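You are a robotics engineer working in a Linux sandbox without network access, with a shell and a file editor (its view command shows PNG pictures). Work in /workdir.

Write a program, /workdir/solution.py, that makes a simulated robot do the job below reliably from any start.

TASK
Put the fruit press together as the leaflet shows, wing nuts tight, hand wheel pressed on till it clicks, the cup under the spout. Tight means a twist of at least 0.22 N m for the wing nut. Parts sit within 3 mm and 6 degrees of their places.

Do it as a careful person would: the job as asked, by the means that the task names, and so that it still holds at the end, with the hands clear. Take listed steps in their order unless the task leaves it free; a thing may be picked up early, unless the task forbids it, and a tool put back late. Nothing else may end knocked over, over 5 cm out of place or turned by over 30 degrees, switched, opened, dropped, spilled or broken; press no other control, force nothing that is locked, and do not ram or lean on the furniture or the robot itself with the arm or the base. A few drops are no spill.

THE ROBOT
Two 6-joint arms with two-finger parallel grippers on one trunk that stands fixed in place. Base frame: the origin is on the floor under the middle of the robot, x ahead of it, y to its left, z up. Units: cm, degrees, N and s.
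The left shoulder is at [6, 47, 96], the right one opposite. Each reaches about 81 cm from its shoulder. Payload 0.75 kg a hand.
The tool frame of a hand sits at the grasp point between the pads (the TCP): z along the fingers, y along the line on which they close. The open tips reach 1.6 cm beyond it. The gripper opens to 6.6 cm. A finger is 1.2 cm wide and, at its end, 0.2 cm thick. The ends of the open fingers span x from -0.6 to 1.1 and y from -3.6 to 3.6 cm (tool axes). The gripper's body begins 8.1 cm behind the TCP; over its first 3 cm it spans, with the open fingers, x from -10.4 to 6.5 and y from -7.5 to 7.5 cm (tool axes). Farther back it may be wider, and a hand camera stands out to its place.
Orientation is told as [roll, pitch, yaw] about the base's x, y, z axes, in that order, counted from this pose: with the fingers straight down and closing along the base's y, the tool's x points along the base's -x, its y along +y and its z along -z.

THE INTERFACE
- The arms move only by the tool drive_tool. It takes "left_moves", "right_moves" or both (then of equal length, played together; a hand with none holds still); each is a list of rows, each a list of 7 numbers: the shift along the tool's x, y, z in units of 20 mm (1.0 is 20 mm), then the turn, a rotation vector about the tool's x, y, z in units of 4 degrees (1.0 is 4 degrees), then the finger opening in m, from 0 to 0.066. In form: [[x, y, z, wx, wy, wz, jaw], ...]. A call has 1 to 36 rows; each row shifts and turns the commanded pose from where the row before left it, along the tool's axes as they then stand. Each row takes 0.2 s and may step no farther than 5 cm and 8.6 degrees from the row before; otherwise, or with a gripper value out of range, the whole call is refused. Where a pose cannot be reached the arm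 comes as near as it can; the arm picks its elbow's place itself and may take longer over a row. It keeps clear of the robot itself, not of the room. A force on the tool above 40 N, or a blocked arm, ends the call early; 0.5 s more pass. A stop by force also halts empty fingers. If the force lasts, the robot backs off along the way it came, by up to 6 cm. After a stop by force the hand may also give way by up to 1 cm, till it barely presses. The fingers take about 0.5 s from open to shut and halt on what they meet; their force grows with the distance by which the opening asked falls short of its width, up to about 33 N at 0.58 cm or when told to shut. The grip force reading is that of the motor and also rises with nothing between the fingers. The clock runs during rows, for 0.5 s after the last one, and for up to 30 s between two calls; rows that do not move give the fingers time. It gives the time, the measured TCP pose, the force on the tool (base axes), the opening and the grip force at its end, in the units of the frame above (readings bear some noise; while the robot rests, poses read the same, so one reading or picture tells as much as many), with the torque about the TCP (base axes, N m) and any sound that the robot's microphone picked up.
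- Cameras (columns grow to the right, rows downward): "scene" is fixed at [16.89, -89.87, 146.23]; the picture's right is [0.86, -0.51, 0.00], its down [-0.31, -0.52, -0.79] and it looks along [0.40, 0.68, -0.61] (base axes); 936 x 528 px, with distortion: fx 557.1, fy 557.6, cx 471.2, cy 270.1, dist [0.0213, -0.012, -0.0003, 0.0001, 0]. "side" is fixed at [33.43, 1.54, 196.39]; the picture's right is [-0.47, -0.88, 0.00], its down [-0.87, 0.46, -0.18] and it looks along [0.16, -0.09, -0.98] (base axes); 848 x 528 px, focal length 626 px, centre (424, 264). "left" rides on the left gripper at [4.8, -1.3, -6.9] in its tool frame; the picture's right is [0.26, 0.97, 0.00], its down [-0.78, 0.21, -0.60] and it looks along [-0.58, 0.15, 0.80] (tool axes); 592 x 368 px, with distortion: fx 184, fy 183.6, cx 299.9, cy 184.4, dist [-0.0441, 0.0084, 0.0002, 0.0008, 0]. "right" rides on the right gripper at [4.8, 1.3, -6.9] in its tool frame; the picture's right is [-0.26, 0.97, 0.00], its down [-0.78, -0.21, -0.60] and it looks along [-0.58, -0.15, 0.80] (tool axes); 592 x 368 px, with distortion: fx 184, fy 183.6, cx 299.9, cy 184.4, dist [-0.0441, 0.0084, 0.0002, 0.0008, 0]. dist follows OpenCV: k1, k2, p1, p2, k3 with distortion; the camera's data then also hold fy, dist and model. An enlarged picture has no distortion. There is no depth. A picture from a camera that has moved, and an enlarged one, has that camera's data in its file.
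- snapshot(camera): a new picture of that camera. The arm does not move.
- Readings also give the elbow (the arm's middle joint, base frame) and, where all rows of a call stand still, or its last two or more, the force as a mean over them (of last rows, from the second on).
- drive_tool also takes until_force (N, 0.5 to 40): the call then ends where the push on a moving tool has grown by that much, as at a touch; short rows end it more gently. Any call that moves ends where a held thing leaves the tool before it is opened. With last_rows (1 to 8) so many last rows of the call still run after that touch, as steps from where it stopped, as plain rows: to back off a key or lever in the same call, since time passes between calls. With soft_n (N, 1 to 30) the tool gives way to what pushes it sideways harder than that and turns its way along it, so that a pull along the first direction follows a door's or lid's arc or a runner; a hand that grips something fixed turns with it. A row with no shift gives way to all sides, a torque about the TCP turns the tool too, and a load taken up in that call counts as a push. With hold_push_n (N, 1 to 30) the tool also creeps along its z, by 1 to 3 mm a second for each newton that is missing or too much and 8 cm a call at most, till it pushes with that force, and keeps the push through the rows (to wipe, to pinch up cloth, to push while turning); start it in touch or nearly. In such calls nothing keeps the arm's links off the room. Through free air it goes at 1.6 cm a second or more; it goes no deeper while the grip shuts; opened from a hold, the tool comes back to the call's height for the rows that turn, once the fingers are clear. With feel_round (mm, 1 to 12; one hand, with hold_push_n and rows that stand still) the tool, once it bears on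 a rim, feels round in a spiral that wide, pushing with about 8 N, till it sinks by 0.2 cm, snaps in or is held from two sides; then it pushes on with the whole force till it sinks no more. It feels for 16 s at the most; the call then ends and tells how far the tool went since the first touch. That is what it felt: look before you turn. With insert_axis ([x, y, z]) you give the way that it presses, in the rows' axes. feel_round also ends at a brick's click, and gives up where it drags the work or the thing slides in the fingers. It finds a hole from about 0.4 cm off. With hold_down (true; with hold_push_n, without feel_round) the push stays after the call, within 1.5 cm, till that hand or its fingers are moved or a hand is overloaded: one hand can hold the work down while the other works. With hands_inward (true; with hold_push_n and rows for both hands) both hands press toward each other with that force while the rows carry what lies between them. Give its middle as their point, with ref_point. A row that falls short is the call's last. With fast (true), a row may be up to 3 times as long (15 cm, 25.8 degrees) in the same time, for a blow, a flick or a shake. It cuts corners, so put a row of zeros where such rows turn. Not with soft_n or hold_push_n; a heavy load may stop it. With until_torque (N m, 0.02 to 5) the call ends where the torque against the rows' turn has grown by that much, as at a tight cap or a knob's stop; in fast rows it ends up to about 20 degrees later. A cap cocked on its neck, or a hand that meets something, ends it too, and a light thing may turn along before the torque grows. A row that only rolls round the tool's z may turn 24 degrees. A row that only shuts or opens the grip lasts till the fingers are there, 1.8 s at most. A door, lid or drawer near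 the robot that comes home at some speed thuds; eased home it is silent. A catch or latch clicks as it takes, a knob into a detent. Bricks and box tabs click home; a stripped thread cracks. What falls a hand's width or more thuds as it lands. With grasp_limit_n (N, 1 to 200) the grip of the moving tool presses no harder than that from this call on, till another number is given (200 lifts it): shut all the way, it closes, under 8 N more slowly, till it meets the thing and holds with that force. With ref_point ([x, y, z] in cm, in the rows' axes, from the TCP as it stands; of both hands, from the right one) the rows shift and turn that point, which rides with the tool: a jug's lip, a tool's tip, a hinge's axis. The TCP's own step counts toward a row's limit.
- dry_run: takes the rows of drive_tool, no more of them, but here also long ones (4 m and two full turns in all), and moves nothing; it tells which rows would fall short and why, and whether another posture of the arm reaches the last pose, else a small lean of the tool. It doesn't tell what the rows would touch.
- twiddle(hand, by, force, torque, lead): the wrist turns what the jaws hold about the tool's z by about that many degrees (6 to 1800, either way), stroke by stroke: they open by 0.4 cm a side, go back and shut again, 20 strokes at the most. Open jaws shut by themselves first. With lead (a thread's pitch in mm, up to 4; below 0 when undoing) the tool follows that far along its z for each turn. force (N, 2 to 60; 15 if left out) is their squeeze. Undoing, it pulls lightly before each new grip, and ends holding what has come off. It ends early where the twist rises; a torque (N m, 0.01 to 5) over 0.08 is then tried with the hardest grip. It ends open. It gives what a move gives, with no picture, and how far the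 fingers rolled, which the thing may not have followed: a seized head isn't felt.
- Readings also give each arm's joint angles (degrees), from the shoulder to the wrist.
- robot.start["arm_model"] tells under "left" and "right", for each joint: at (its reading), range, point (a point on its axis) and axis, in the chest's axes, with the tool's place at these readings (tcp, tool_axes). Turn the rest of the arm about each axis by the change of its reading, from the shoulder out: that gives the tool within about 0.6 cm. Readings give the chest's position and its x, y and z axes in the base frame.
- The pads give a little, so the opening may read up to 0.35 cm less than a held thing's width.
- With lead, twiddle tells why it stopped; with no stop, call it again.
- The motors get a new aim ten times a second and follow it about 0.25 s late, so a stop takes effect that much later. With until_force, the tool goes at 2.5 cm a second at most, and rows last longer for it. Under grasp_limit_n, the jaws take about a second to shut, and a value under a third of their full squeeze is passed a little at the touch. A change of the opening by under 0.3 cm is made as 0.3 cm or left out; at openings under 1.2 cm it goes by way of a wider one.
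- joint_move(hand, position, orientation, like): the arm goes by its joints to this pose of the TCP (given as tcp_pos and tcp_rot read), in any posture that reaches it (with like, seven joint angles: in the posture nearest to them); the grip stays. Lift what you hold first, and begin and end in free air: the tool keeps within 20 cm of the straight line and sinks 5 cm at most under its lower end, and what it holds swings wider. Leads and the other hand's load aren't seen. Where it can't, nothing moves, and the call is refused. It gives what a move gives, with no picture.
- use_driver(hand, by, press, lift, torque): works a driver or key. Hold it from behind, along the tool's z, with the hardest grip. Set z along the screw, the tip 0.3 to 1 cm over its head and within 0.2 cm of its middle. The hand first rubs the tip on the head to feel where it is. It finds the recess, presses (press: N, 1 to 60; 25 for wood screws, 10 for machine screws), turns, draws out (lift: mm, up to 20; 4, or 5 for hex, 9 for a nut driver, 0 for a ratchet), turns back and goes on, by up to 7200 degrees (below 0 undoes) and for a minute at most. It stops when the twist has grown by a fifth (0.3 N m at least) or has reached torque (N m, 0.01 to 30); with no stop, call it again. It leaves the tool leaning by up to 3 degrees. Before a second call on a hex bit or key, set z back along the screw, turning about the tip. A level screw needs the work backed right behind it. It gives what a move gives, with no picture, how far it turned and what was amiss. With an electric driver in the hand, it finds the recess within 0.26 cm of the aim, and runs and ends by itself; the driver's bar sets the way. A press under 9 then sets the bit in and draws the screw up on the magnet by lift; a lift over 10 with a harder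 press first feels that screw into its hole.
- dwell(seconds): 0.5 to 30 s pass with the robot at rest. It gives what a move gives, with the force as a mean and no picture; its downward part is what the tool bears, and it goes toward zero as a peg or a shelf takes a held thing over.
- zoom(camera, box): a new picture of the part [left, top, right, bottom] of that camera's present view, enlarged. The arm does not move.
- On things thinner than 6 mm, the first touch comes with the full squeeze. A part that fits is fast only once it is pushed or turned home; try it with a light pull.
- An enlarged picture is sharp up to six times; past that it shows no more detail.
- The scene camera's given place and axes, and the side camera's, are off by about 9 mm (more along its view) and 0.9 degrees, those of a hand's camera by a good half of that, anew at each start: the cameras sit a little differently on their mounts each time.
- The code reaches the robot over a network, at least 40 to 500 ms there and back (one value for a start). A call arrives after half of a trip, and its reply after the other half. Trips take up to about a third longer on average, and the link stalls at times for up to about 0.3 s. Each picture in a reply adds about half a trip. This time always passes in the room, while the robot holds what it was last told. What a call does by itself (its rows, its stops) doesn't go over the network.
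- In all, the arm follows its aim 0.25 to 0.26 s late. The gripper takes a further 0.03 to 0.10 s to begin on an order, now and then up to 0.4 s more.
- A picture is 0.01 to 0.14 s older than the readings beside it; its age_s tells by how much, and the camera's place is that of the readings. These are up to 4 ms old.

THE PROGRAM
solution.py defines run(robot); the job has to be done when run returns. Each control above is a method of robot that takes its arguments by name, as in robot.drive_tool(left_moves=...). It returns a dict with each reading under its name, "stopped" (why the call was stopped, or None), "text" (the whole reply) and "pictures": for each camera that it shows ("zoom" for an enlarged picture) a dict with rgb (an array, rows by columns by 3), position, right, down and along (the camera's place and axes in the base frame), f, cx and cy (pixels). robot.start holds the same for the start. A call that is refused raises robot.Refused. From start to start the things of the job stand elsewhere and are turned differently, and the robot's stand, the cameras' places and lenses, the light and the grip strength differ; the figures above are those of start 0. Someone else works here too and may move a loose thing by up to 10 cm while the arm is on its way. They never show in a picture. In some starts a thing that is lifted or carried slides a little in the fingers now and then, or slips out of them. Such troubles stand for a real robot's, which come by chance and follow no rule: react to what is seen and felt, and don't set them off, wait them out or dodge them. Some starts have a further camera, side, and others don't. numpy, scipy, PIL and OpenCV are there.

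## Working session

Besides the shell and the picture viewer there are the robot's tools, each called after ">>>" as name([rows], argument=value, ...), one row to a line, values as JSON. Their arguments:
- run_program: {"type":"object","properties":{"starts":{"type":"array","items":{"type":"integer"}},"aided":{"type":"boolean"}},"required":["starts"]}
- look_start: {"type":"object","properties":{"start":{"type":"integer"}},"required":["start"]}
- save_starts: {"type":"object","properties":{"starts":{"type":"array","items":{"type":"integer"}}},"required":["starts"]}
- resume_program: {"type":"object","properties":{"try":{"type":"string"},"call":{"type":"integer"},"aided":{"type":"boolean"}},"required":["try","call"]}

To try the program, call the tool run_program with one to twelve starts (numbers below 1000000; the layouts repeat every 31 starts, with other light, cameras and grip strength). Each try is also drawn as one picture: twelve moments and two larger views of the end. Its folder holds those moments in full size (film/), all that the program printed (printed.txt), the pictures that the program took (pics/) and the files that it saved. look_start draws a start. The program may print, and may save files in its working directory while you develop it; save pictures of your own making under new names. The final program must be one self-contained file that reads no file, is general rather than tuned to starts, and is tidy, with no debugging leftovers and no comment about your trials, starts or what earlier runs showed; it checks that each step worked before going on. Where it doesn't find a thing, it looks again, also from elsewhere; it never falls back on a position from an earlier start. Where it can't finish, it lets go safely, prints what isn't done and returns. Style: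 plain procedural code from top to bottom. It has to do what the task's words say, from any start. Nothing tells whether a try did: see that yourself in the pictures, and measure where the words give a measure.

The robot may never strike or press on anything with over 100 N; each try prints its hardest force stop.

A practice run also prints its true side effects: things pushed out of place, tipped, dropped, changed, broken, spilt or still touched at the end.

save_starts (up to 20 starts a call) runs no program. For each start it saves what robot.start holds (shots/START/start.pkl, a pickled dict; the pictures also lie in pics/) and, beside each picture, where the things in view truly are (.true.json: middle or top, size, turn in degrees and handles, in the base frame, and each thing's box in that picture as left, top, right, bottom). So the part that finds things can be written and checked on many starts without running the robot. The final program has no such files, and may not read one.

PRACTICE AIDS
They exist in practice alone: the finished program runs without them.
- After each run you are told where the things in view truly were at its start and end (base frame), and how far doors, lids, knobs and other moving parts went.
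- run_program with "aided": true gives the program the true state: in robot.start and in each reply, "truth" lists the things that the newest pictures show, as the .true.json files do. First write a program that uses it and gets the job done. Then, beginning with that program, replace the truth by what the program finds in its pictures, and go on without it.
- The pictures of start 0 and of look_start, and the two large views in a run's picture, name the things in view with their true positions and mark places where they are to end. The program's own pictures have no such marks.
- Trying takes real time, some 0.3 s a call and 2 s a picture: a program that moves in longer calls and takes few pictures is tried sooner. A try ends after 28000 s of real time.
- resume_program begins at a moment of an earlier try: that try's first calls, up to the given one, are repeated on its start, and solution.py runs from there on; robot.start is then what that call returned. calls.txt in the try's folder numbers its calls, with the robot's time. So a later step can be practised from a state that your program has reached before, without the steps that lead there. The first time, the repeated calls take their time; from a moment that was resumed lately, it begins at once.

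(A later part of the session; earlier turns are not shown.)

```bash
cd /workdir/dev; cat src/a_math.py src/b_solids.py src/c_kinematics.py src/d_parts.py src/e_state.py
```

```text
from contextlib import suppress
from functools import lru_cache
from itertools import chain, islice, permutations

import cv2
import numpy as np
from scipy.spatial.transform import Rotation

cv2.setNumThreads(1)


class Record:
    def __init__(self, **fields):
        vars(self).update(fields)


class Setback(Exception):
    """A step that did not work and may be tried again."""


# ---------------------------------------------------------------- poses (cm, degrees)

X, Y, Z = np.eye(3)


def rot(vector):
    return cv2.Rodrigues(np.radians(np.asarray(vector, float)))[0]


def rotvec(R):
    return np.degrees(Rotation.from_matrix(R).as_rotvec())


def turns(axis, degrees):
    """Rotation matrices about a base axis (0, 1 or 2), for any array of angles."""
    c, s = np.cos(np.radians(degrees)), np.sin(np.radians(degrees))
    R = np.zeros(np.shape(degrees) + (3, 3))
    i, j = (axis + 1) % 3, (axis + 2) % 3
    R[..., axis, axis], R[..., i, i], R[..., j, j], R[..., i, j], R[..., j, i] = 1, c, c, -s, s
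    return R


def pose(R=np.eye(3), p=np.zeros(3)):
    T = np.zeros(max(R.shape[:-2], np.shape(p)[:-1], key=len) + (4, 4))
    T[..., :3, :3], T[..., :3, 3], T[..., 3, 3] = R, p, 1
    return T


def at(x=0.0, y=0.0, z=0.0, yaw=0.0):
    return pose(turns(2, yaw), (x, y, z))


def inverse(T):
    return np.linalg.inv(T)


def apply(T, points):
    return np.asarray(points) @ T[:3, :3].T + T[:3, 3]


def shifted(T, shift):
    return pose(T[..., :3, :3], T[..., :3, 3] + shift)


def nudged(T, step):
    """T shifted by step[:3] and turned about its own origin by step[3:], both in world axes."""
    return pose(rot(step[3:]) @ T[:3, :3], T[:3, 3] + step[:3])


def gap(A, B):
    """The step that nudges pose A onto pose B."""
    return np.r_[B[:3, 3] - A[:3, 3], rotvec(B[:3, :3] @ A[:3, :3].T)]


def norm(v):
    return np.sqrt(np.einsum('...i,...i', v, v))


def unit(v):
    return v / np.maximum(norm(v), 1e-9)[..., None]


def heading(v):
    return np.degrees(np.arctan2(v[1], v[0]))


def wrap(angle, period=360.0):
    return (angle + period / 2) % period - period / 2


def lean(T):
    return np.degrees(np.arccos(np.clip(T[2, 2], -1, 1)))


# ---------------------------------------------------------------- solid models
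# A model is a set of convex solids and upright drums. Its marks are what a camera can see of it: rows
# of point, direction and flank. A mark with a flank lies that far beside a drum's axis, on its outline.

def spaced(a, b, step):
    n = int(np.clip(round(norm(b - a) / step), 2, 25 / step))
    return a + np.outer((np.arange(n) + 0.5) / n, b - a)


def line(a, b, flanks=(0.0, 0.0)):
    a, b = np.array(a, float), np.array(b, float)
    points = spaced(a, b, 0.2)
    return Record(marks=np.c_[points, np.tile(unit(b - a), (len(points), 1)), np.linspace(*flanks, len(points))])


def circle(r, z, x=0.0, y=0.0, flank=0.0):
    a = np.linspace(0, 2 * np.pi, int(10 * np.pi * r), endpoint=False)
    return Record(marks=np.c_[x + r * np.cos(a), y + r * np.sin(a), z + 0 * a, -np.sin(a), np.cos(a), 0 * a, flank + 0 * a])


def loft(low, high, marked=True):
    """The convex solid between two matching polygons of up to six corners."""
    low, high = np.array(low, float), np.array(high, float)
    corners = np.vstack([low, high])
    ahead_low, ahead_high = np.roll(low, -1, 0), np.roll(high, -1, 0)
    ends = [np.cross(face[1] - face[0], face[2] - face[1]) for face in (low, high)]
    normals = unit(np.vstack([ends, np.cross(ahead_high - low, high - ahead_low)]))
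    normals *= np.sign(np.sum(normals * (np.vstack([low[0], high[0], low]) - corners.mean(0)), 1))[:, None]
    edges = list(zip(np.vstack([low, high, low]), np.vstack([ahead_low, ahead_high, high])))
    return Record(planes=np.resize(np.c_[normals, (normals @ corners.T).max(1)], (8, 4)), corners=corners,
                  skin=np.vstack([corners] + [spaced(a, b, 0.7) for a, b in edges]),
                  marks=np.vstack([line(a, b).marks for a, b in edges]) if marked else np.zeros((0, 7)))


def prism(outline, z0, z1, place=np.eye(4), marked=True):
    return loft(*[apply(place, [(x, y, z) for x, y in outline]) for z in (z0, z1)], marked)


def box(x0, x1, y0, y1, z0, z1, place=np.eye(4), marked=True):
    return prism([(x0, y0), (x1, y0), (x1, y1), (x0, y1)], z0, z1, place, marked)


def drum(r, z0, z1, x=0.0, y=0.0, bore=0.0, r_top=None, marked=True):
    """An upright cylinder, cone or tube."""
    r_top = r_top or r
    edges = [circle(r, z0, x, y), circle(r_top, z1, x, y)] + [circle(bore, z, x, y) for z in (z0, z1)]
    if z1 - z0 > 0.45:
        edges += [line((x, y, z0), (x, y, z1), (side * r, side * r_top)) for side in (1, -1)]
    rings = [circle(max(r, r_top), z, x, y) for z in np.linspace(z0, z1, 2 + int((z1 - z0) / max(r, 0.7)))]
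    return Record(drum=[x, y, z0, z1, r, r_top, bore], skin=np.vstack([c.marks[::2, :3] for c in rings]),
                  marks=np.vstack([e.marks for e in edges]) if marked else np.zeros((0, 7)))


def model(*solids, **traits):
    convex = [s for s in solids if hasattr(s, 'planes')]
    m = Record(planes=np.array([s.planes for s in convex]).reshape(-1, 8, 4),
               middles=np.array([s.corners.mean(0) for s in convex]).reshape(-1, 3),
               radii=np.array([norm(s.corners - s.corners.mean(0)).max() for s in convex]),
               drums=np.array([s.drum for s in solids if hasattr(s, 'drum')]).reshape(-1, 7),
               skin=np.vstack([s.skin for s in solids if hasattr(s, 'skin')]), **traits)
    marks = np.vstack([s.marks for s in solids])
    marks = marks[(distance(m, marks[:, :3]) > -0.03) | (marks[:, 6] != 0)]
    m.marks = marks[np.random.default_rng(0).permutation(len(marks))]
    m.low, m.high = m.skin.min(0), m.skin.max(0)
    m.middle = (m.low + m.high) / 2
    m.radius = norm(m.skin - m.middle).max()
    return m


def distance(m, points):
    """Signed distance from points (in the model's frame) to the model."""
    d = np.full(len(points), np.inf)
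    if len(m.planes):
        d = (m.planes[:, :, :3] @ points.T - m.planes[:, :, 3:]).max(1).min(0)
    if len(m.drums):
        x, y, z0, z1, r0, r1, bore = m.drums.T[:, :, None]
        r = np.hypot(points[:, 0] - x, points[:, 1] - y)
        side = np.maximum(r - np.maximum(r0, r1), np.where(bore > 0, bore - r, -np.inf))
        end = np.maximum(z0 - points[:, 2], points[:, 2] - z1)
        both = np.hypot(np.maximum(side, 0), np.maximum(end, 0)) + np.minimum(np.maximum(side, end), 0)
        d = np.minimum(d, both.min(0))
    return d


def scenery(shapes):
    """A list of (model, pose), made ready for many tests of clearance."""
    return Record(shapes=shapes, into=inverse(np.array([T for _, T in shapes])),
                  middles=np.array([m.middle for m, _ in shapes]), halves=np.array([m.high - m.middle for m, _ in shapes]))


def clearance(shapes, others, enough, too_little=0.0):
    """The least distance from a list of (model, pose) to a scenery, exact between the two bounds."""
    least = enough
    for a, A in shapes:
        T = others.into @ A
        R, half = T[:, :3, :3], a.high - a.middle
        offset = R @ a.middle + T[:, :3, 3] - others.middles
        apart = np.maximum(np.abs(offset) - np.abs(R) @ half - others.halves,
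                           np.abs(offset[:, None] @ R)[:, 0] - (others.halves[:, None] @ np.abs(R))[:, 0] - half).max(1)
        for k in np.nonzero(apart < max(least, 0))[0]:
            b = others.shapes[k][0]
            for m, points in ((b, apply(T[k], a.skin)), (a, apply(inverse(T[k]), b.skin))):
                inside = np.abs(points - m.middle) < m.high - m.middle + max(least, 0)
                points = points[inside[:, 0] & inside[:, 1] & inside[:, 2]]
                if len(points):
                    least = min(least, distance(m, points).min())
            if least < too_little:
                return least
    return least


def blocks(m, eye, points):
    """Which lines of sight from eye to points (in the model's frame) the model cuts."""
    length = norm(points - eye)
    rays = (points - eye) / length[:, None]
    hidden = np.zeros(len(points), bool)
    if len(m.planes):
        to = m.middles - eye
        i, j = np.nonzero(np.sum(to ** 2, 1) - (rays @ to.T) ** 2 < m.radii ** 2)
        slope = np.einsum('nkc,nc->nk', m.planes[j, :, :3], rays[i])
        t = (m.planes[:, :, 3] - m.planes[:, :, :3] @ eye)[j] / np.where(np.abs(slope) < 1e-9, 1e-9, slope)
        enter = np.maximum(np.where(slope <= -1e-9, t, -np.inf).max(1), 0)
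        leave = np.minimum(np.where(slope > -1e-9, t, np.inf).min(1), length[i])
        hidden[i[leave - enter > 0.04]] = True
    if len(m.drums):
        x, y, z0, z1, r0, r1, bore = m.drums.T[:, :, None]
        flat = rays[:, 0] ** 2 + rays[:, 1] ** 2 + 1e-12
        nearest = ((x - eye[0]) * rays[:, 0] + (y - eye[1]) * rays[:, 1]) / flat
        miss = (x - eye[0]) ** 2 + (y - eye[1]) ** 2 - nearest ** 2 * flat
        rise = np.where(np.abs(rays[:, 2]) < 1e-9, 1e-9, rays[:, 2])
        t0, t1 = (z0 - eye[2]) / rise, (z1 - eye[2]) / rise
        enter, leave = np.maximum(np.minimum(t0, t1), 0), np.minimum(np.maximum(t0, t1), length)
        inside = []
        for r in (np.minimum(r0, r1) - 0.01, bore):
            half = np.sqrt(np.maximum(r ** 2 - miss, 0) / flat)
            inside.append(np.maximum(np.minimum(leave, nearest + half) - np.maximum(enter, nearest - half), 0))
        hidden |= (inside[0] - inside[1] > 0.04).any(0)
    return hidden


def hidden_by(shapes, eye, points):
    hidden = np.zeros(len(points), bool)
    rays = unit(points - eye)
    for m, T in shapes:
        near = ~hidden & (norm(np.cross(apply(T, m.middle) - eye, rays)) < m.radius)
        if near.any():
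            hidden[near] = blocks(m, apply(inverse(T), eye), apply(inverse(T), points[near]))
    return hidden


def seen_from(marks, eye):
    """Where the marks lie for an eye (or an array of eyes) in the model's frame."""
    points, along, flank = marks[:, :3], marks[:, 3:6], marks[:, 6:]
    back = eye[..., None, :] - points
    back = back - along * np.sum(back * along, -1, keepdims=True)
    near = np.minimum(np.abs(flank) / np.maximum(norm(back), 1e-6)[..., None], 1)
    back = unit(back)
    return points + np.abs(flank) * near * back + flank * np.sqrt(1 - near ** 2) * np.cross(along, back)


# ---------------------------------------------------------------- arm kinematics

UPPER_ARM, FOREARM, HAND, BEND = 30.585, 29.98, 19.96, 11.25
LOWEST = np.array([-172.0, -100, 28.0, -170, -100, -170])
HIGHEST = np.array([172.0, 68.8, 170, 170, 121, 170])
LEEWAY = np.array([1.0, 1, 3, 3, 3, 3])
FINGERS_DOWN = np.diag([-1.0, 1, -1])


def links(arm, q):
    """Poses of the upper arm (at the shoulder), the forearm (at the elbow) and the tool."""
    swing = turns(2, q[..., 0])
    upper = swing @ turns(1, q[..., 1] + BEND)
    elbow = arm.shoulder + upper[..., 2] * UPPER_ARM
    fore = swing @ turns(1, q[..., 1] + q[..., 2]) @ turns(2, q[..., 3])
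    tool = fore @ turns(1, q[..., 4]) @ turns(2, q[..., 5])
    tcp = elbow + fore[..., 2] * FOREARM + tool[..., 2] * HAND
    return pose(upper, arm.shoulder), pose(fore, elbow), pose(tool, tcp)


def forward(arm, q):
    return links(arm, q)[2]


def backward(arm, T, near):
    """The joint angles for tool poses T, with the wrist bent the way that lies nearest to the angles near."""
    w = T[..., :3, 3] - T[..., :3, 2] * HAND - arm.shoulder
    d = np.maximum(norm(w), 1.0)
    swing = np.degrees(np.arctan2(w[..., 1], w[..., 0]))
    drop = np.degrees(np.arccos(w[..., 2] / d))
    a = np.degrees(np.arccos(np.clip((UPPER_ARM ** 2 + d * d - FOREARM ** 2) / (2 * UPPER_ARM * d), -1, 1)))
    b = np.degrees(np.arccos(np.clip((FOREARM ** 2 + d * d - UPPER_ARM ** 2) / (2 * FOREARM * d), -1, 1)))
    W = np.swapaxes(turns(2, swing) @ turns(1, drop + b), -1, -2) @ T[..., :3, :3]
    both = [np.stack([swing, drop - a - BEND, a + b + BEND,
                      np.degrees(np.arctan2(s * W[..., 1, 2], s * W[..., 0, 2])),
                      s * np.degrees(np.arccos(np.clip(W[..., 2, 2], -1, 1))),
                      np.degrees(np.arctan2(s * W[..., 2, 1], -s * W[..., 2, 0]))], -1) for s in (1, -1)]
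    return np.where((norm(both[0] - near) <= norm(both[1] - near))[..., None], *both)


def allowed(q, leeway=0.0):
    return np.all((q >= LOWEST - leeway * LEEWAY) & (q <= HIGHEST + leeway * LEEWAY), -1)


def jacobian(arm, q):
    """How the tool is nudged by one degree of each joint."""
    upper, fore, tool = links(arm, q)
    wrist = tool[:3, 3] - tool[:3, 2] * HAND
    axes = np.array([Z, upper[:3, 1], upper[:3, 1], fore[:3, 2], fore[:3, 1], tool[:3, 2]])
    pivots = np.array([arm.shoulder, arm.shoulder, fore[:3, 3], wrist, wrist, wrist])
    return np.hstack([np.radians(np.cross(axes, tool[:3, 3] - pivots)), axes]).T


def read_joints(arm, reply):
    """The motors' angles; the tool's reading has more digits and sharpens them."""
    q = np.array(reply[arm.name + '_joint angles'])[[0, 1, 3, 4, 5, 6]] * arm.mirror
    roll, pitch, yaw = reply[arm.name + '_tcp_rot']
    T = pose(turns(2, yaw) @ turns(1, pitch) @ turns(0, roll) @ FINGERS_DOWN, reply[arm.name + '_tcp_pos'])
    weight = np.array([6, 6, 6, 1, 1, 1])
    J = jacobian(arm, q) * weight[:, None]
    return q + np.linalg.solve(J.T @ J + np.eye(6), J.T @ (weight * gap(forward(arm, q), T)))


# ---------------------------------------------------------------- the press and its parts

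TABLE = 74.0
TRAY_FLOOR, POCKET_TOP, POCKET_RADIUS = 5.53, 7.45, 5.525
POST_Y, POST_TOP, COLUMN_TOP = 9.8, 20.12, 11.79
PAD_X, PAD_TOP = -12.19, 0.23
HOOP_HOME, YOKE_HOME = 13.45, 15.58
STAVE_LENGTH, SLEEVE_LENGTH, BEAM_LOW, BEAM_TOP, PIN_FOOT, PIN_TOP = 9.0, 6.0, 2.21, 3.54, 9.3, 10.6
RACK_SLOTS, RACK_DEPTH = [at(5.2 * k, 0, 0.8) for k in range(-2, 3)], 1.73
SIDEWAYS = pose(turns(0, 90))


def base_solids():
    solids = [drum(8.48, 5.28, TRAY_FLOOR, marked=False), drum(8.48, 5.28, 6.79, bore=8.07), circle(8.07, TRAY_FLOOR),
              drum(3.48, 0, PAD_TOP, PAD_X), box(PAD_X + 3.3, 0, -0.87, 0.87, 0, PAD_TOP),
              box(-11.16, -8.2, -1.05, 1.05, 5.28, TRAY_FLOOR)]
    for k in range(10):
        solids += [box(r, r + 0.29, -0.85, 0.85, TRAY_FLOOR, POCKET_TOP, at(yaw=18 + 36 * k)) for r in (4.61, 6.15)]
        solids += [prism([(5.4, -0.22), (6.28, -0.5), (6.28, 0.5), (5.4, 0.22)], TRAY_FLOOR, 7.4, at(yaw=36 * k))]
    for side in (1, -1):
        y = side * POST_Y
        solids += [drum(0.4, COLUMN_TOP, POST_TOP, 0, y), drum(1.29, 6.6, COLUMN_TOP, 0, y, r_top=1.09),
                   box(-1.3, 1.3, y - 1.3, y + 1.3, 0.6, 6.6), box(-4.29, 4.29, y - 1.56, y + 1.56, 0, 0.6),
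                   box(-11.16, -8.2, side * 1.05, side * 1.48, 5.28, 6.66)]
    return solids


def part(name, solids, colour, spots, rests=(np.eye(4),), swing=180):
    """spots show the part's colour and the halo beside them does not; rests are its ways to lie."""
    m = model(*solids, name=name, colour=colour, spots=np.array(spots, float), rests=rests, swing=swing)
    halo = np.vstack([m.spots + apply(at(yaw=a), X * r) for r in (1, 1.7, 2.6, 3.5) for a in range(0, 360, 30)])
    halo = halo[np.abs(distance(m, halo) - 1.1) < 0.4]
    m.halo = halo[np.random.default_rng(0).permutation(len(halo))[:16]]
    return m


def ring(r, z, n=8):
    return [(r * np.cos(a), r * np.sin(a), z) for a in (np.arange(n) + 0.5) * 2 * np.pi / n]


def rack_solids():
    return [box(-12.76, 12.76, -3.38, 3.38, 0, 0.75)] + [box(-12.76, 12.76, y, y + 0.84, 0.75, 2.53) for y in (0.63, -1.47)]


def stave_solid(place=np.eye(4)):
    return box(-1.35, 1.35, -0.47, 0.47, 0, STAVE_LENGTH, place)


WING = [(0.8, 0.0), (1.72, 0.85), (1.75, 2.07), (1.32, 2.22), (0.62, 1.1)]
FLAT, PRONE = at(0, 0.9, 0.84) @ SIDEWAYS, at(0, 0.9, 1.26) @ pose(turns(0, 118.6))
BASE = part('base', base_solids(), 'green', ring(7.5, 6, 6) + [(0, 0, 5.5), (-10.5, 0, 6), (PAD_X - 2, 0, 0)] +
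            [(x, side * POST_Y, z) for side in (1, -1) for x, z in ((-3, 0), (3, 0), (0, 10))], swing=30)
LEAFLET = part('leaflet', [prism([(0, 0.7), (18, 0), (15, 26.6)], -21, 21, SIDEWAYS, marked=False),
                           line((0, -21, 0.7), (0, 21, 0.7)), line((15, -21, 26.6), (15, 21, 26.6)),
                           line((0, -21, 0.7), (15, -21, 26.6)), line((0, 21, 0.7), (15, 21, 26.6))],
               'pale', [(15 * s, y, 0.7 + 26 * s) for s in (0.03, 0.3, 0.6) for y in (-20, -10, 0, 10, 20)], swing=20)
RACK = part('rack', rack_solids(), 'slate', [(x, y, 0.7) for x in (-11, -4, 4, 11) for y in (-2.4, 2.4)])
FULL_RACK = part('rack', rack_solids() + [stave_solid(slot) for slot in RACK_SLOTS], 'slate', RACK.spots)
STAVE = part('stave', [stave_solid()], 'oak', [(0, 0, z) for z in (3, 4.5, 6, 7.5, 8.5)],
             (np.eye(4), at(0, 4.5, 0.5) @ SIDEWAYS, at(-4.5, 0, 1.4) @ pose(turns(1, 90))))
STRAINER = part('strainer', [drum(4.41, 0, 0.2), drum(0.79, 0.2, 3.0)], 'pale', ring(4, 0.2) + ring(2, 0.2, 4))
HOOP = part('hoop', [drum(6.6, 0, 1.5, bore=4.76)], 'pale', ring(5.7, 1.5, 12))
SLEEVE = part('sleeve', [drum(1.0, 0, SLEEVE_LENGTH, bore=0.44)], 'pale', ring(0.72, SLEEVE_LENGTH, 6),
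              (np.eye(4), at(0, 3, 1) @ SIDEWAYS))
YOKE = part('yoke', [box(-11.37, 11.37, -1.29, 1.29, BEAM_LOW, BEAM_TOP), drum(1.59, 2.18, 4.15), drum(4.47, 0, 0.5),
                     drum(0.63, 0.5, 8.92), drum(0.9, 8.92, PIN_FOOT), drum(0.47, PIN_FOOT, PIN_TOP),
                     circle(0.46, BEAM_TOP, POST_Y), circle(0.46, BEAM_TOP, -POST_Y)],
            'red', [(x, 0, 3) for x in (-10.8, -8, -5.5, -3, 3, 5.5, 8, 10.8)])
NUT = part('nut', [drum(0.84, 0, 1.1, bore=0.48)] + [prism(WING, -0.23, 0.23, at(yaw=a) @ SIDEWAYS) for a in (0, 180)],
           'brass', [(x, 0, z) for x, z in ((-1.4, 1.5), (-1, 0.8), (0, 0.5), (1, 0.8), (1.4, 1.5))],
           (FLAT, FLAT @ at(yaw=20), FLAT @ at(yaw=-20), PRONE, np.eye(4), at(z=2.22) @ pose(turns(0, 180))))
WHEEL = part('wheel', [drum(4.43, 0.51, 1.07, bore=3.87, marked=False), circle(4.15, 0.79, flank=0.46), circle(4.15, 0.79, flank=-0.46),
                       drum(1.3, 0, 2.43), circle(1.3, 1.36)] + [box(1.2, 3.9, -0.34, 0.34, 0.61, 1.0, at(yaw=90 * k)) for k in range(4)],
             'red', ring(4.15, 0.8, 12) + [(0, 0, 2)])
CUP = part('cup', [drum(2.6, 0, 3.74, bore=2.51, marked=False), drum(2.74, 3.74, 3.88, bore=2.51), drum(2.6, 0, 0.1, marked=False),
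                   circle(2.6, 0), circle(2.51, 0.1)] + [line((0, 0, 0), (0, 0, 3.74), (r, r)) for r in (2.6, -2.6)],
           'enamel', ring(1.2, 3, 6), (np.eye(4), at(0, 1.9, 2.65) @ SIDEWAYS))
BUILT = model(drum(6.6, TRAY_FLOOR, 15), box(-1.3, 1.3, -11.4, 11.4, COLUMN_TOP, POST_TOP), drum(1.5, POST_TOP, YOKE_HOME + PIN_TOP))
ELBOW_ROOM = model(drum(11, 0, 1))

# ---------------------------------------------------------------- the robot's own shape


def finger(side, opening):
    def section(x0, x1, y0, y1, z):
        return [(x, side * (opening / 2 + y), z) for x, y in ((x0, y0), (x1, y0), (x1, y1), (x0, y1))]

    tip, knee = section(-0.11, 0.85, -0.03, 0.18, 1.59), section(-1.98, 2.0, 0.47, 2.32, -3.8)
    root, foot = section(-2.6, 3.0, 0.5, 2.9, -4.9), section(-2.0, 2.5, 0.5, 3.0, -7.8)
    return [loft(tip, knee, marked=False), loft(knee, root, marked=False), loft(root, foot, marked=False),
            line(tip[0], tip[1]), line(tip[0], knee[0]), line(tip[2], knee[2])]


@lru_cache(maxsize=None)
def fingers(opening):
    return model(*finger(1, opening), *finger(-1, opening))


PALM = model(*[box(*size, marked=False) for size in (
    (-2, 2, -7.7, 7.7, -10.4, -7.8), (-3.7, 3.6, -3, 3, -10.6, -8.1), (-2.7, 2.7, -2.9, 2.9, -22, -10.5))])
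MOUNT = model(box(-12.2, -6, -2.3, 2.3, -14.8, -9.6, marked=False), box(-6, -3, -2, 2, -14.5, -11.5, marked=False))
LENS = model(box(3, 6.6, -2.5, 2.5, -9.6, -7.2, marked=False))
FORE = model(drum(3.5, 0, FOREARM + 1, marked=False), drum(5.5, -2, 15, marked=False))
HOUSING = model(drum(5.5, 19, 28, marked=False))
UPPER = model(drum(5.5, 0, UPPER_ARM + 2, marked=False))
TRUNK = model(box(-20, 19, -62, 62, 60, 84, marked=False), box(-8, 8, -6, 6, 84, 170, marked=False))
TABLE_TOP = model(box(-25, 47, -68, 68, -5, 0, marked=False))
WALL = model(box(-70, 60, 69, 80, -10, 80, marked=False))


# ---------------------------------------------------------------- what is known of the room
# One Kalman filter holds the errors of the cameras' mounts, of the arms' readings and of every thing's pose.

world = Record()
JOINT_ERROR = [0.7, 0.7, 0.7, 2.0, 2.0, 2.0]
JOINT_SLACK = np.array([0.1, 0.16, 0.16, 0.45, 0.45, 0.45])
STANDING = [1.5, 1.5, 0.02, 0.1, 0.1, 8.0]


def reserve(sigma):
    slot = slice(len(world.x), len(world.x) + len(sigma))
    world.x = np.r_[world.x, np.zeros(len(sigma))]
    world.P = np.pad(world.P, (0, len(sigma)))
    world.P[slot, slot] = np.diag(np.square(sigma))
    return slot


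def new_thing(kind, T, sigma, hand=None):
    thing = Record(kind=kind, slot=reserve(np.zeros(6)), seated=False)
    reseat(thing, T, sigma, hand)
    return thing


def reseat(thing, T, sigma, hand=None):
    """Start the thing's estimate afresh; T and sigma are in the room's axes, or in the tool's of a hand."""
    thing.T, thing.hand = T, hand
    world.x[thing.slot] = world.P[thing.slot] = world.P[:, thing.slot] = 0
    world.P[thing.slot, thing.slot] = np.diag(np.square(sigma))


def doubt(thing, sigma):
    """Widen the thing's estimate by nudges about its origin or, if it is held, about the TCP."""
    spread = about(np.eye(6), own_pose(thing)[:3, 3] * bool(thing.hand)) * sigma
    world.P[thing.slot, thing.slot] += spread @ spread.T


def lose(thing):
    """The thing is no longer where it was thought to be; it has to be looked for round there."""
    reseat(thing, place(thing), STANDING)
    thing.seated = False
    world.things.remove(thing)
    world.lost.append(thing)
    for arm in world.arms:
        arm.held = None if arm.held is thing else arm.held


def true_joints(arm, stance=None):
    return (stance[arm.name][0] if stance else arm.q) + world.x[arm.error] + world.x[arm.slack]


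def tool_pose(arm, stance=None):
    return shifted(forward(arm, true_joints(arm, stance)), world.x[arm.stand])


def own_pose(thing):
    return nudged(thing.T, world.x[thing.slot])


def place(thing, stance=None):
    return tool_pose(thing.hand, stance) @ own_pose(thing) if thing.hand else own_pose(thing)


def sway(thing, centre, stance=None):
    """How a point fixed to the thing is nudged by each number of the filter."""
    J = np.zeros((6, len(world.x)))
    own, carrier = np.eye(6), np.eye(4)
    if thing.hand:
        arm, carrier = thing.hand, tool_pose(thing.hand, stance)
        J[:, arm.error] = J[:, arm.slack] = about(jacobian(arm, true_joints(arm, stance)), centre - carrier[:3, 3])
        J[:3, arm.stand] = np.eye(3)
        own = np.kron(np.eye(2), carrier[:3, :3])
    J[:, thing.slot] = about(own, centre - apply(carrier, own_pose(thing)[:3, 3]))
    return J


def about(nudges, lever):
    return np.vstack([nudges[:3] + np.radians(np.cross(nudges[3:].T, lever)).T, nudges[3:]])


def loosen(arm, travel):
    """The play in the joints is known less well the farther they have moved."""
    kept = np.exp(-(travel + 0.2 * travel.max()) / 60)
    world.x[arm.slack] *= kept
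    world.P[arm.slack] *= kept[:, None]
    world.P[:, arm.slack] *= kept
    world.P[arm.slack, arm.slack] += np.diag(JOINT_SLACK ** 2 * (1 - kept ** 2))


def arm_shapes(arm, q, opening):
    upper, fore, tool = [shifted(T, world.x[arm.stand]) for T in links(arm, q)]
    return [(fingers(round(opening, 1)), tool), (PALM, tool), (MOUNT, tool), (LENS, tool), (FORE, fore), (UPPER, upper), (HOUSING, fore)]


def shapes_of(things, stance=None):
    return [(thing.kind, place(thing, stance)) for thing in things]


def camera_pose(picture):
    axes = np.array([picture['right'], picture['down'], picture['along']]).T
    return pose(Rotation.from_matrix(axes).as_matrix(), picture['position'])


def set_up(robot):
    start = robot.start
    world.robot, world.x, world.P = robot, np.zeros(0), np.zeros((0, 0))
    world.arms, world.cameras, world.things, world.lost, world.random = [], [], [], [], np.random.default_rng(0)
    for name, side in (('right', 1), ('left', -1)):
        shoulder = np.add(start['chest position'], start['arm_model'][name]['point'][1])
        arm = Record(name=name, mirror=np.array([side, 1, 1, side, 1, side]), shoulder=shoulder, held=None, bias=np.zeros(6), astray=False,
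                     error=reserve(JOINT_ERROR), slack=reserve(JOINT_SLACK), stand=reserve([0.25, 0.25, 0.25]))
        arm.q, arm.opening, arm.jaw = read_joints(arm, start), start[name + '_finger_gap'], 6.6
        arm.fingers = new_thing(None, np.eye(4), [0.03, 0.03, 0.03, 0.1, 0.1, 0.1], arm)
        world.arms.append(arm)
    for name, picture in start['pictures'].items():
        arm = next((arm for arm in world.arms if arm.name == name), None)
        if arm:
            mount = inverse(forward(arm, arm.q)) @ camera_pose(picture)
            camera = arm.camera = new_thing(None, mount, [0.35, 0.35, 0.35, 0.4, 0.4, 0.4], arm)
        else:
            camera = new_thing(None, camera_pose(picture), [0.8, 0.8, 0.8, 0.7, 0.7, 0.7])
        camera.name, camera.lens = name, lens_of(picture)
        world.cameras.append(camera)


def lens_of(picture):
    return Record(f=np.array([picture['f'], picture.get('fy', picture['f'])]), size=np.array(picture['rgb'].shape[1::-1]),
                  centre=np.array([picture['cx'], picture['cy']]) - 0.5, dist=picture.get('dist'))
```

```bash
cd /workdir/dev; cat src/h_plan.py
```

```text
# ---------------------------------------------------------------- choosing grips and ways

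PARK = np.array([0.0, -40, 110, 0, 70, 0])
NEUTRAL = np.array([0.0, 0, 90, 0, 0, 0])
REACHES = np.array([1.2, 1.2, 0.9, 0.4, 0.5, 0.2])
PAD_X_OFFSET = 0.38
TIGHT, ROOMY, LEAST_SPARE = 0.12, 1.8, 0.5
FROM_SPOUT = [Z * 0.45 - X * 1.3, Z * 0.45 - X * 2.6, Z * 2.5 - X * 3]
NO_WAY = Record(cost=np.inf)


def grips(point, width, tilts, azimuth=0.0, depth=0.8, cost=0.0, spare=1.4, floor=-9.0, frame=np.eye(4), up=np.zeros(3)):
    """Tool poses in a part's frame that close along its y (turned by azimuth), with the camera below or above.
    They may be meant for a part that lies with the direction up on top."""
    found = []
    for tilt in tilts:
        for side in (0, 180):
            R = turns(2, azimuth) @ turns(1, 180 - tilt) @ turns(2, side)
            T = pose(R, point - R @ [PAD_X_OFFSET, 0, depth])
            short = floor - apply(T, [(-0.11, 0, 1.6), (0.85, 0, 1.6)])[:, 2].min()
            T = shifted(T, R[:, 2] * short / R[2, 2]) if short > 0 else T
            found.append(Record(T=frame @ T, width=width, opening=min(width + spare, 6.6), cost=cost + abs(tilt) / 45, up=up))
    return found


TILTS = (0, 12, 24, 33, 42, 50, 58, 66, 74, 82, 90)
ROUND = [at(yaw=a) for a in range(0, 360, 12)]
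HALVES = [at(), at(yaw=180)]
STRAINER.alike, STRAINER.grips = ROUND, grips([0, 0, 2.25], 1.58, TILTS[:9], depth=0.9, spare=2)
HOOP.alike, HOOP.grips = ROUND, grips([0, 5.68, 0.7], 1.84, range(-56, 57, 8), depth=1.05, floor=0.35)
WHEEL.alike = [at(yaw=a) for a in range(0, 360, 90)]
WHEEL.grips = [g for a in range(0, 90, 10) for g in grips([0, 0, 1.9], 2.6, TILTS[:8], a, 1.0, spare=2)]
CUP.alike, CUP.grips = ROUND, grips([0, 0, 2.2], 5.2, TILTS[2:9], depth=0.9)
SLEEVE.alike = ROUND + [at(z=SLEEVE_LENGTH) @ pose(turns(0, 180)) @ T for T in ROUND]
SLEEVE.grips = (grips([0, 0, 4.8], 2.0, TILTS, depth=0.7, spare=2) +
                [g for a in (0, 4, 8) for g in grips([0, 0, 5.6], 2.0, range(30, 58, 3), a, 1.25, 4)] +
                grips([0, -1.8, 1.0], 2.0, range(0, 49, 8), 90, 1.0, 3, 2, floor=0.3, frame=inverse(SLEEVE.rests[1])))
YOKE.alike = HALVES
YOKE.grips = [g for a in range(0, 180, 15) for g in grips([0, 0, 7.8], 1.26, TILTS[4:], a, 0.7, spare=2.4) +
              grips([0, 0, 10.0], 0.94, TILTS[-2:], a, 0.9, 2, 2.4)]
STAVE.alike = HALVES + [at(z=STAVE_LENGTH) @ pose(turns(0, 180)) @ T for T in HALVES]
STAVE.grips = (grips([0, 0, 7.8], 1.0, TILTS, depth=0.6) + grips([-0.8, 0, 8.3], 1.0, TILTS[1:], depth=1.0, cost=1) +
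               grips([0, 0, 8.0], 2.8, TILTS, 90, 0.9, 0.5, 1.2) + grips([0, 0, 8.5], 2.8, TILTS[2:], 90, 1.2, 1.2, 1.2) +
               grips([-1.05, 0, 8.4], 1.0, TILTS[3:], depth=1.2, cost=2.5) +
               [g for skew in (-27, -19, 19, 27) for g in grips([0, 0, 8.4], 2.85, TILTS[6:], 90 + skew, 1.15, 9 + abs(skew) / 7, 1.2)] +
               grips([0, -3.4, 0.5], 2.8, range(0, 49, 8), 90, 1.3, 3, floor=0.25, frame=inverse(STAVE.rests[1])))
NUT.alike = HALVES
LEANS = (0, 10, -10, 20, -20, 28, -28, 35, -35, 40, -40, 45, -45, 50, -50)
NUT.square_grips = (grips([0, -0.55, 0.84], 3.6, LEANS, 90, 0, 0, 1.2, 0.25, inverse(FLAT), Y) +
                    grips([0, -0.2, 0.66], 3.6, LEANS, 90, 0, 0, 1.2, 0.25, inverse(PRONE), PRONE[2, :3]) +
                    [g for side in (1, -1) for g in grips([0, -0.55, 0.84], 3.6, LEANS, 90, 0, 0, 1, 0.78, inverse(FLAT @ at(yaw=8 * side)),
                                                          (FLAT @ at(yaw=20 * side))[2, :3])])
NUT.grips = NUT.square_grips + [g for skew, x, y in ((10, 0, -0.55), (20, 0, -0.55), (30, -0.4, -0.15), (40, -0.4, -0.15)) for side in (1, -1)
                                for g in grips([x * side, y, 0.84], 3.6, LEANS, 90 + skew * side, 0, 1 + skew / 9, 1.4, 0.25, inverse(FLAT), Y)]


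def spot(places, path, costs=0.0, **traits):
    """Where a part stands or is to stand: poses that will do, the shifts that lead out of there and any swings made there."""
    places = np.array(places)
    usual = dict(homes=places, rim=0.0, deep_enough=np.inf, anchor=world.base, arms=world.arms, grips=None, company=[], daring=0.0, finish=None, swings=[])
    where = Record(places=places, path=np.array(path, float), costs=costs + np.zeros(len(places)), known={}, **{**usual, **traits})
    where.origin = place(where.anchor)
    return where


def resting_spot(kind, T, company=(), daring=0.0):
    under_spout = kind is CUP and norm(apply(place(world.base), X * PAD_X) - T[:3, 3]) < 2.5
    racks = [rack for rack in world.things if rack.kind is RACK and distance(RACK, apply(inverse(place(rack)), [apply(T, kind.middle) - Z * 4.3]))[0] < 0.7]
    traits = dict(anchor=racks[0], rim=RACK_DEPTH, deep_enough=0.85) if racks and kind is STAVE else {}
    return spot([T @ S for S in kind.alike], FROM_SPOUT if under_spout else [Z * 1.2, Z * 3.2], company=list(company), daring=daring, **traits)


def room():
    T = at(*place(world.base)[:2, 3], TABLE)
    return [(TABLE_TOP, T), (WALL, T), (TRUNK, np.eye(4))]


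def strain(arm, q):
    """How awkward postures are; infinite for those that the arm can't take."""
    q = q - world.x[arm.error]
    cost = (np.maximum(42 - q[..., 2], 0) / 8 + np.maximum(28 - np.abs(q[..., 4]), 0) / 8 + (q[..., 3] / 100) ** 2 +
            (q[..., 5] / 130) ** 2 + np.maximum(q[..., 4] - 105, 0) / 8 + np.maximum(q[..., 1] - 65, 0) / 2)
    return np.where(allowed(q) & (np.abs(q[..., 4]) > 5), cost, np.inf)


def joints_for(arm, T, near=NEUTRAL):
    return backward(arm, shifted(T, -world.x[arm.stand]), near)


def tool_at(arm, q):
    return shifted(forward(arm, q), world.x[arm.stand])


def room_left(arm, q, opening, others, daring=0.0):
    """The clearance of the fingers, or that of the rest of the arm less what it needs on top."""
    shapes = arm_shapes(arm, q, opening)
    if abs(q[4]) > 70 and clearance(shapes[2:3], scenery(shapes[4:5]), 1.0) < 0.5:
        return -1.0
    least = clearance(shapes[:1], others, 1.0 - daring, -daring)
    return daring + (clearance(shapes[1:5], others, least + 0.5, -daring) - 0.5 if least > -daring else least)


def reaches(where, arm, grip):
    """Tool poses, postures and their costs for each of the spot's poses."""
    key = arm, grip
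    if key not in where.known:
        tools = where.places @ grip.T
        Q = joints_for(arm, tools)
        costs = where.costs + strain(arm, Q)
        for motion in [at(*where.path[-1]), *where.swings] if costs.min() < np.inf else []:
            out = joints_for(arm, motion @ tools, Q)
            costs[~allowed(out - world.x[arm.error]) | (np.abs(out - Q).max(1) > 90)] = np.inf
        where.known[key] = tools, Q, costs
    return where.known[key]


def squeeze_cost(room):
    return 3 * (1 - room) ** 2 + 10 * max(0.45 - room, 0) if room > TIGHT else np.inf


def try_stance(thing, where, arm, grip, k):
    """What it costs the arm to have that grip on the thing in the spot's k-th pose, and how it gets away."""
    if 'others' not in where.known:
        where.known['others'] = scenery(shapes_of([t for t in world.things if t is not thing and not t.hand]) + room() + where.company)
    others, (tool, q, cost) = where.known['others'], [column[k] for column in reaches(where, arm, grip)]
    least = room_left(arm, q, grip.width, others, where.daring)
    for motion in [at(*shift) for shift in where.path] + where.swings:
        if least > TIGHT:
            least = min(least, room_left(arm, joints_for(arm, motion @ tool, q), grip.width, others, where.daring))
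    if least <= TIGHT:
        return NO_WAY
    stance = way_out(arm, q, grip, others, scenery([(thing.kind, where.places[k])]), least, where.daring)
    return Record(cost=cost + stance.cost, q=q, index=k, way=stance.way, opening=stance.opening, spot=where)


def stance_at(thing, where, arm, grip, limit=np.inf):
    """The best posture, at a cost under the limit, in which the arm has that grip on the thing at the spot."""
    costs, best = reaches(where, arm, grip)[2], NO_WAY
    for k in np.argsort(costs)[:72]:
        if costs[k] >= min(best.cost, limit) - 0.3:
            break
        key = arm, grip, k
        if key not in where.known:
            where.known[key] = try_stance(thing, where, arm, grip, k)
        if where.known[key].cost < min(best.cost - 0.2, limit):
            best = where.known[key]
    return best


def way_out(arm, q, grip, others, own, least=1.0, daring=0.0):
    """The best opening and way for the hand to draw back from its own part, past the others."""
    T = tool_at(arm, q)
    best = Record(cost=np.inf, way=-4.5 * T[:3, 2], opening=grip.width + LEAST_SPARE)
    for opening, extra in ((grip.opening, 0), (grip.width + LEAST_SPARE, 1.5)):
        most = min(least, room_left(arm, q, opening, others, daring)) if extra + squeeze_cost(least) < best.cost else 0
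        for way in (-T[:3, 2], unit(Z - T[:3, 2]), Z) if most > daring or extra else ():
            if extra + squeeze_cost(most) > best.cost - 0.3:
                break
            back = joints_for(arm, shifted(T, np.outer([0.7, 1.5, 3, 4.5], way)), q)
            tight = most if allowed(back - world.x[arm.error]).all() and np.abs(back - q).max() < 35 else 0
            for posture in back:
                if tight > TIGHT:
                    tight = min(tight, room_left(arm, posture, opening, others, daring) + 0.05, room_left(arm, posture, opening, own, daring) + 0.25)
            if extra + squeeze_cost(tight) < best.cost - 0.1:
                best = Record(cost=extra + squeeze_cost(tight), way=way * 4.5, opening=opening)
    return best


def choices(thing, spots, limit=np.inf, count=1, arms=None):
    """The best few pairs of arm and grip that serve at all of the spots, best first."""
    every = spots[0].grips or thing.kind.grips
    suited = [grip for grip in every if (spots[-1].places[:, 2, :3] @ grip.up).max() > 0.98]
    pairs = [([reaches(where, arm, grip)[2].min() for where in spots], arm, grip) for arm in arms or spots[0].arms for grip in suited or every]
    found = []
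    for bounds, arm, grip in sorted(pairs, key=lambda pair: sum(pair[0]) + pair[2].cost):
        cost, stances = sum(bounds) + grip.cost, []
        if cost >= limit:
            break
        for where, bound in zip(spots, bounds):
            if cost < limit:
                stances.append(stance_at(thing, where, arm, grip, limit - cost + bound))
                cost += stances[-1].cost - bound
        if cost < limit:
            found.append(Record(cost=cost, thing=thing, arm=arm, grip=grip, put=stances[0], take=stances[-1]))
            found.sort(key=lambda move: move.cost)
            limit = found[count - 1].cost - 0.4 if len(found) >= count else limit
    return found[:count]


def best_move(thing, spots, limit=np.inf):
    """The move from the last of the spots to the first."""
    return (choices(thing, spots, limit) or [NO_WAY])[0]


def free_places(thing, wishes, company=()):
    """Empty places on the table for the thing, sorted by how well one of the moves in each list of wishes serves there."""
    kind, press = thing.kind, place(world.base)[:3, 3]
    grid = np.array([(x, y, TABLE) for x in np.arange(press[0] - 21.5, press[0] + 16, 2) for y in np.arange(-44, 45, 2)])
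    shapes = shapes_of([t for t in world.things if t is not thing and not t.hand]) + list(company)
    space = np.min([distance(m, apply(inverse(T), grid + Z * z)) for m, T in shapes for z in (0.3, 2.5, 6)], 0)
    space = np.minimum(space - min(np.abs(np.r_[kind.low[:2], kind.high[:2]])), grid[:, 0] - press[0] + 23)
    grid, space = grid[space > 1.1], space[space > 1.1]
    yaws = [0] if len(kind.alike) >= len(ROUND) else range(0, 360 if kind is NUT else 180, 20)
    places = np.vstack([pose(turns(2, np.full(len(grid), yaw)), grid) for yaw in yaws]) @ kind.rests[0]
    costs = np.tile(8 / space, len(yaws))
    for moves in wishes:
        tools = [places[:, None] @ np.array(kind.alike) @ move.grip.T for move in moves]
        costs = costs + np.min([move.cost + strain(move.arm, joints_for(move.arm, T)).min(1) for move, T in zip(moves, tools)], 0)
    others = scenery(shapes)
    while costs.min() < np.inf:
        T = places[costs.argmin()]
        costs[(norm(places[:, :3, 3] - T[:3, 3]) < 4.5) & (norm(places[:, :3, 0] - T[:3, 0]) < 0.4)] = np.inf
        if clearance([(kind, T)], others, 1.1) > 1.0:
            yield resting_spot(kind, T, company, 0.3 * (kind is NUT))


def relay(thing, source, target, puts, limit, company=()):
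    """The cheapest pair of moves by way of a free place on the table, told as its first move at the cost of both."""
    best = NO_WAY
    takes = [move for arm in world.arms for move in choices(thing, [source], count=len(puts) + 1, arms=[arm])]
    for stop in islice(free_places(thing, [puts, takes], company), 12 if limit < np.inf else 60) if takes else []:
        second = best_move(thing, [target, stop], limit - 6)
        first = best_move(thing, [stop, source], limit - 5 - second.cost) if second is not NO_WAY else NO_WAY
        if first is not NO_WAY:
            best = first
            best.cost = limit = first.cost + second.cost + 4
        if limit < puts[0].cost + 9:
            break
    return best


def next_move(things, target):
    """The move that takes one of the things to the target, or else to a place on the table from where one does."""
    sources, best = [(thing, resting_spot(thing.kind, place(thing))) for thing in things], NO_WAY
    for thing, source in sources:
        best = min(best, best_move(thing, [target, source], best.cost), key=lambda move: move.cost)
    for count in (5, 40):
        if best is NO_WAY or count == 5 and best.cost > best_move(things[0], [target]).cost + 8:
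            puts = choices(things[0], [target], count=count)
            for thing, source in sorted(sources, key=lambda s: best_move(s[0], s[1:]).cost)[:2] if puts else []:
                best = min(best, relay(thing, source, target, puts, best.cost), key=lambda move: move.cost)
    return best


def aside_move(thing, kept_free=()):
    """A move to a place on the table from where the part can be fetched when the press stands built round it."""
    target = thing.kind.seat()
    for count, daring in ((5, 0), (40, 0), (40, 0.25), (40, 0.5), (40, 0.75)):
        source, puts = resting_spot(thing.kind, place(thing), daring=daring), choices(thing, [target], count=count)
        move = relay(thing, source, target, puts, np.inf, [(BUILT, place(world.base)), *kept_free]) if puts else NO_WAY
        if move is not NO_WAY:
            break
    return move


def small_parts():
    return [thing for thing in world.things if thing.kind in (SLEEVE, NUT, WHEEL, CUP) and not thing.seated]


def rescuing_move(kind):
    """A move that takes a part which is needed later from where the growing press would shut it in."""
    for thing in small_parts() if kind in (STRAINER, STAVE) else []:
        if norm(gap(place(thing), place(world.base))[:2]) < 25:
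            later = best_move(thing, [resting_spot(thing.kind, place(thing), [(BUILT, place(world.base))])])
            if later.cost > 7 and later.cost >= best_move(thing, [resting_spot(thing.kind, place(thing))]).cost + 3:
                move = aside_move(thing)
                if move is not NO_WAY:
                    return move
    return NO_WAY


def clearing_move(things, seat_for):
    """A move that takes away another part which leaves the things no room."""
    places = [place(things[0])[:3, 3], place(world.base)[:3, 3] * [1, 0, 1] - X * 16]
    for other in sorted(set(small_parts()) - set(things), key=lambda other: norm(place(other)[:3, 3] - places).min())[:5]:
        world.things.remove(other)
        wish = next_move(things, seat_for())
        world.things.append(other)
        if wish is not NO_WAY:
            move = aside_move(other, [(ELBOW_ROOM, at(*stance.spot.places[0][:2, 3], TABLE)) for stance in (wish.take, wish.put)])
            if move is not NO_WAY:
                return move
    return NO_WAY


def moving_shapes(arm, q):
    shapes = arm_shapes(arm, q, arm.opening)
    return shapes[:5] + ([(arm.held.kind, tool_at(arm, q) @ own_pose(arm.held))] if arm.held else [])


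def hindrances(arm):
    other = world.arms[arm is world.arms[0]]
    return scenery(shapes_of([t for t in world.things if t is not arm.held]) + room() +
                   arm_shapes(other, true_joints(other), other.opening))


def raised(arm, q, height):
    """The posture with the tool at least that high, drawn in as far as the arm's length calls for."""
    T = tool_at(arm, q)
    T[2, 3] = max(T[2, 3], height)
    wrist = T[:3, 3] - T[:3, 2] * HAND - arm.shoulder
    excess = norm(wrist[:2]) - np.sqrt(max(59.0 ** 2 - wrist[2] ** 2, 100))
    T[:2, 3] -= unit(wrist[:2]) * max(excess, 0)
    return np.clip(joints_for(arm, T, q), LOWEST + world.x[arm.error], HIGHEST + world.x[arm.error])


def open_air(arm, start, others):
    """The nearest posture well clear of everything that the tool can go to in a straight line."""
    T, least = tool_at(arm, start), clearance(moving_shapes(arm, start), others, ROOMY)
    inward = unit((arm.shoulder - T[:3, 3]) * [1, 1, 0])
    ways = [Z, -T[:3, 2], Z - T[:3, 2], 3 * Z + inward, Z + inward] + [apply(at(yaw=a), inward + Z / 2) for a in range(0, 360, 40)]
    best, cost = start, 12 * (ROOMY - least)
    for way in ways:
        q, worst = start, least
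        for length in np.arange(1.0, min(cost, 14)):
            last, q = q, joints_for(arm, shifted(T, unit(way) * length), q)
            room = clearance(moving_shapes(arm, q), others, ROOMY)
            worst = min(worst, room)
            if not allowed(q - world.x[arm.error]) or np.abs(q - last).max() > 25 or worst < min(least - 0.15, 0.5):
                break
            if length + 12 * (ROOMY - room) + 8 * (least - worst) < cost:
                best, cost = q, length + 12 * (ROOMY - room) + 8 * (least - worst)
    return best


def joint_path(a, b, steps):
    """Postures from a to b. Where the wrist passes through straight the forearm can't be steered, so it stops rolling."""
    shares = np.linspace(0, 1, steps + 1)
    path = a + np.outer(shares, b - a)
    if a[4] * b[4] < 0:
        free = np.cumsum(np.r_[0, 0.02 + np.clip(np.abs(path[1:, 4] + path[:-1, 4]) / 16 - 1, 0, 1)])
        lag = (shares - free / free[-1]) * (b[3] - a[3])
        path += np.outer(lag, [0, 0, 0, -1, 0, 1])
    return path


def route(arm, start, goal, others):
    """Postures that lead from start to goal clear of everything: straight, over the top, or found by trial."""
    ends = [(tool_at(arm, q)[:3, 3], clearance(moving_shapes(arm, q), others, 2.0)) for q in (start, goal)]

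    def passable(a, b, margin):
        steps = 2 + int(np.abs(b - a) @ REACHES / 2.5)
        if min(abs(a[4]), abs(b[4])) < 10 and abs(b[3] - a[3]) > 30 + 2 * abs(b[4] - a[4]) or a[4] * b[4] < 0 and abs(b[4] - a[4]) < 20 < abs(b[3] - a[3]):
            return False
        for q in joint_path(a, b, steps)[1:][world.random.permutation(steps)]:
            tcp = tool_at(arm, q)[:3, 3]
            need = min([margin] + [least - 0.4 + 0.06 * margin * norm(tcp - p) for p, least in ends])
            if not allowed(q - world.x[arm.error], 0.5) or clearance(moving_shapes(arm, q), others, margin) < need:
                return False
        return True

    for margin in (2.5, 1.5):
        for way in [[]] + [[raised(arm, start, z), raised(arm, goal, z)] for z in (88, 94, 100, 106, 112, 120)]:
            stops = [start] + way + [goal]
            if all(passable(a, b, margin) for a, b in zip(stops, stops[1:])):
                return [b for a, b in zip(stops, stops[1:]) if np.abs(b - a).max() > 0.01]
    trees = [[start]], [[goal]]
    for k in range(800):
        own, aim = trees[k % 2], (start + goal + PARK) / 3 + world.random.normal(size=6) * 35
        path = min(own, key=lambda path: np.abs(path[-1] - aim) @ REACHES)
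        q = path[-1] + (aim - path[-1]) * min(world.random.uniform(3, 25) / (np.abs(aim - path[-1]) @ REACHES), 1)
        if passable(path[-1], q, 1.5):
            own.append(path + [q])
            rest = min(trees[1 - k % 2], key=lambda path: np.abs(path[-1] - q) @ REACHES)
            if passable(q, rest[-1], 1.5):
                left, stops = (own[-1] + rest[::-1])[::-1 if k % 2 else 1], []
                while len(left) > 1:
                    left = left[next(i for i in range(len(left) - 1, 0, -1) if i == 1 or passable(left[0], left[i], 1.5)):]
                    stops.append(left[0])
                return stops
    raise Setback('there is no free way for the arm')


# ---------------------------------------------------------------- where the parts belong

def seat(home, alike, rim, path=None, askew=((0, 0, 0, 0, 0),), anchor=None, **traits):
    """The spot of a part whose home lies that far under a rim. Rows of askew hold a rise, a turn and their cost."""
    anchor = anchor or world.base
    home = place(anchor) @ home
    return spot([home @ pose(rot(row[1:4]), Z * row[0]) @ S for row in askew for S in alike], path or [Z * (rim + 0.6) / 2, Z * (rim + 0.6)],
                np.repeat([row[4] for row in askew], len(alike)), homes=[home @ S for _ in askew for S in alike], rim=rim, anchor=anchor, **traits)


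def strainer_seat():
    return seat(at(z=TRAY_FLOOR), ROUND, POCKET_TOP - TRAY_FLOOR)


def hoop_seat():
    return seat(at(z=HOOP_HOME), ROUND, TRAY_FLOOR + STAVE_LENGTH - HOOP_HOME)


def sleeve_seat(side=1):
    return seat(at(0, side * POST_Y, COLUMN_TOP), ROUND, POST_TOP - COLUMN_TOP)


def yoke_seat():
    return seat(at(z=YOKE_HOME, yaw=90), HALVES, POST_TOP - YOKE_HOME - BEAM_LOW)


def cup_seat():
    return seat(at(PAD_X, 0, PAD_TOP), ROUND, 0, FROM_SPOUT)


def pocket_seat(k, company=()):
    askew = [(up, x, y, yaw, 1.7 * up + (abs(x) + abs(y) + abs(yaw)) / 2) for up in (0, 0.8)
             for x in (0, -4, 4) for y in (0, -4, 4, -8, 8)[:5 if up else 3] for yaw in (0, -4, 4)]
    return seat(pocket(k), HALVES, POCKET_TOP - TRAY_FLOOR, askew=askew, deep_enough=0.85,
                company=[(STAVE, place(world.base) @ pocket(j)) for j in company if j != k])


def pocket(k):
    return at(yaw=18 + 36 * k) @ at(POCKET_RADIUS, 0, TRAY_FLOOR, 90)


def pocket_order():
    """Far pockets come first, in the order in which their staves hinder each other least."""
    stave = Record(kind=STAVE)

    @lru_cache(maxsize=None)
    def effort(k, neighbours):
        return min(best_move(stave, [pocket_seat(k, neighbours)], 18).cost, 40) ** 2

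    def total(order):
        return sum(effort(k, frozenset(order[:i]) & {(k + 1) % 10, (k - 1) % 10}) for i, k in enumerate(order))

    return min(permutations((0, 9, 1, 8)), key=total) + (2, 7, 3, 6, 4, 5)
```

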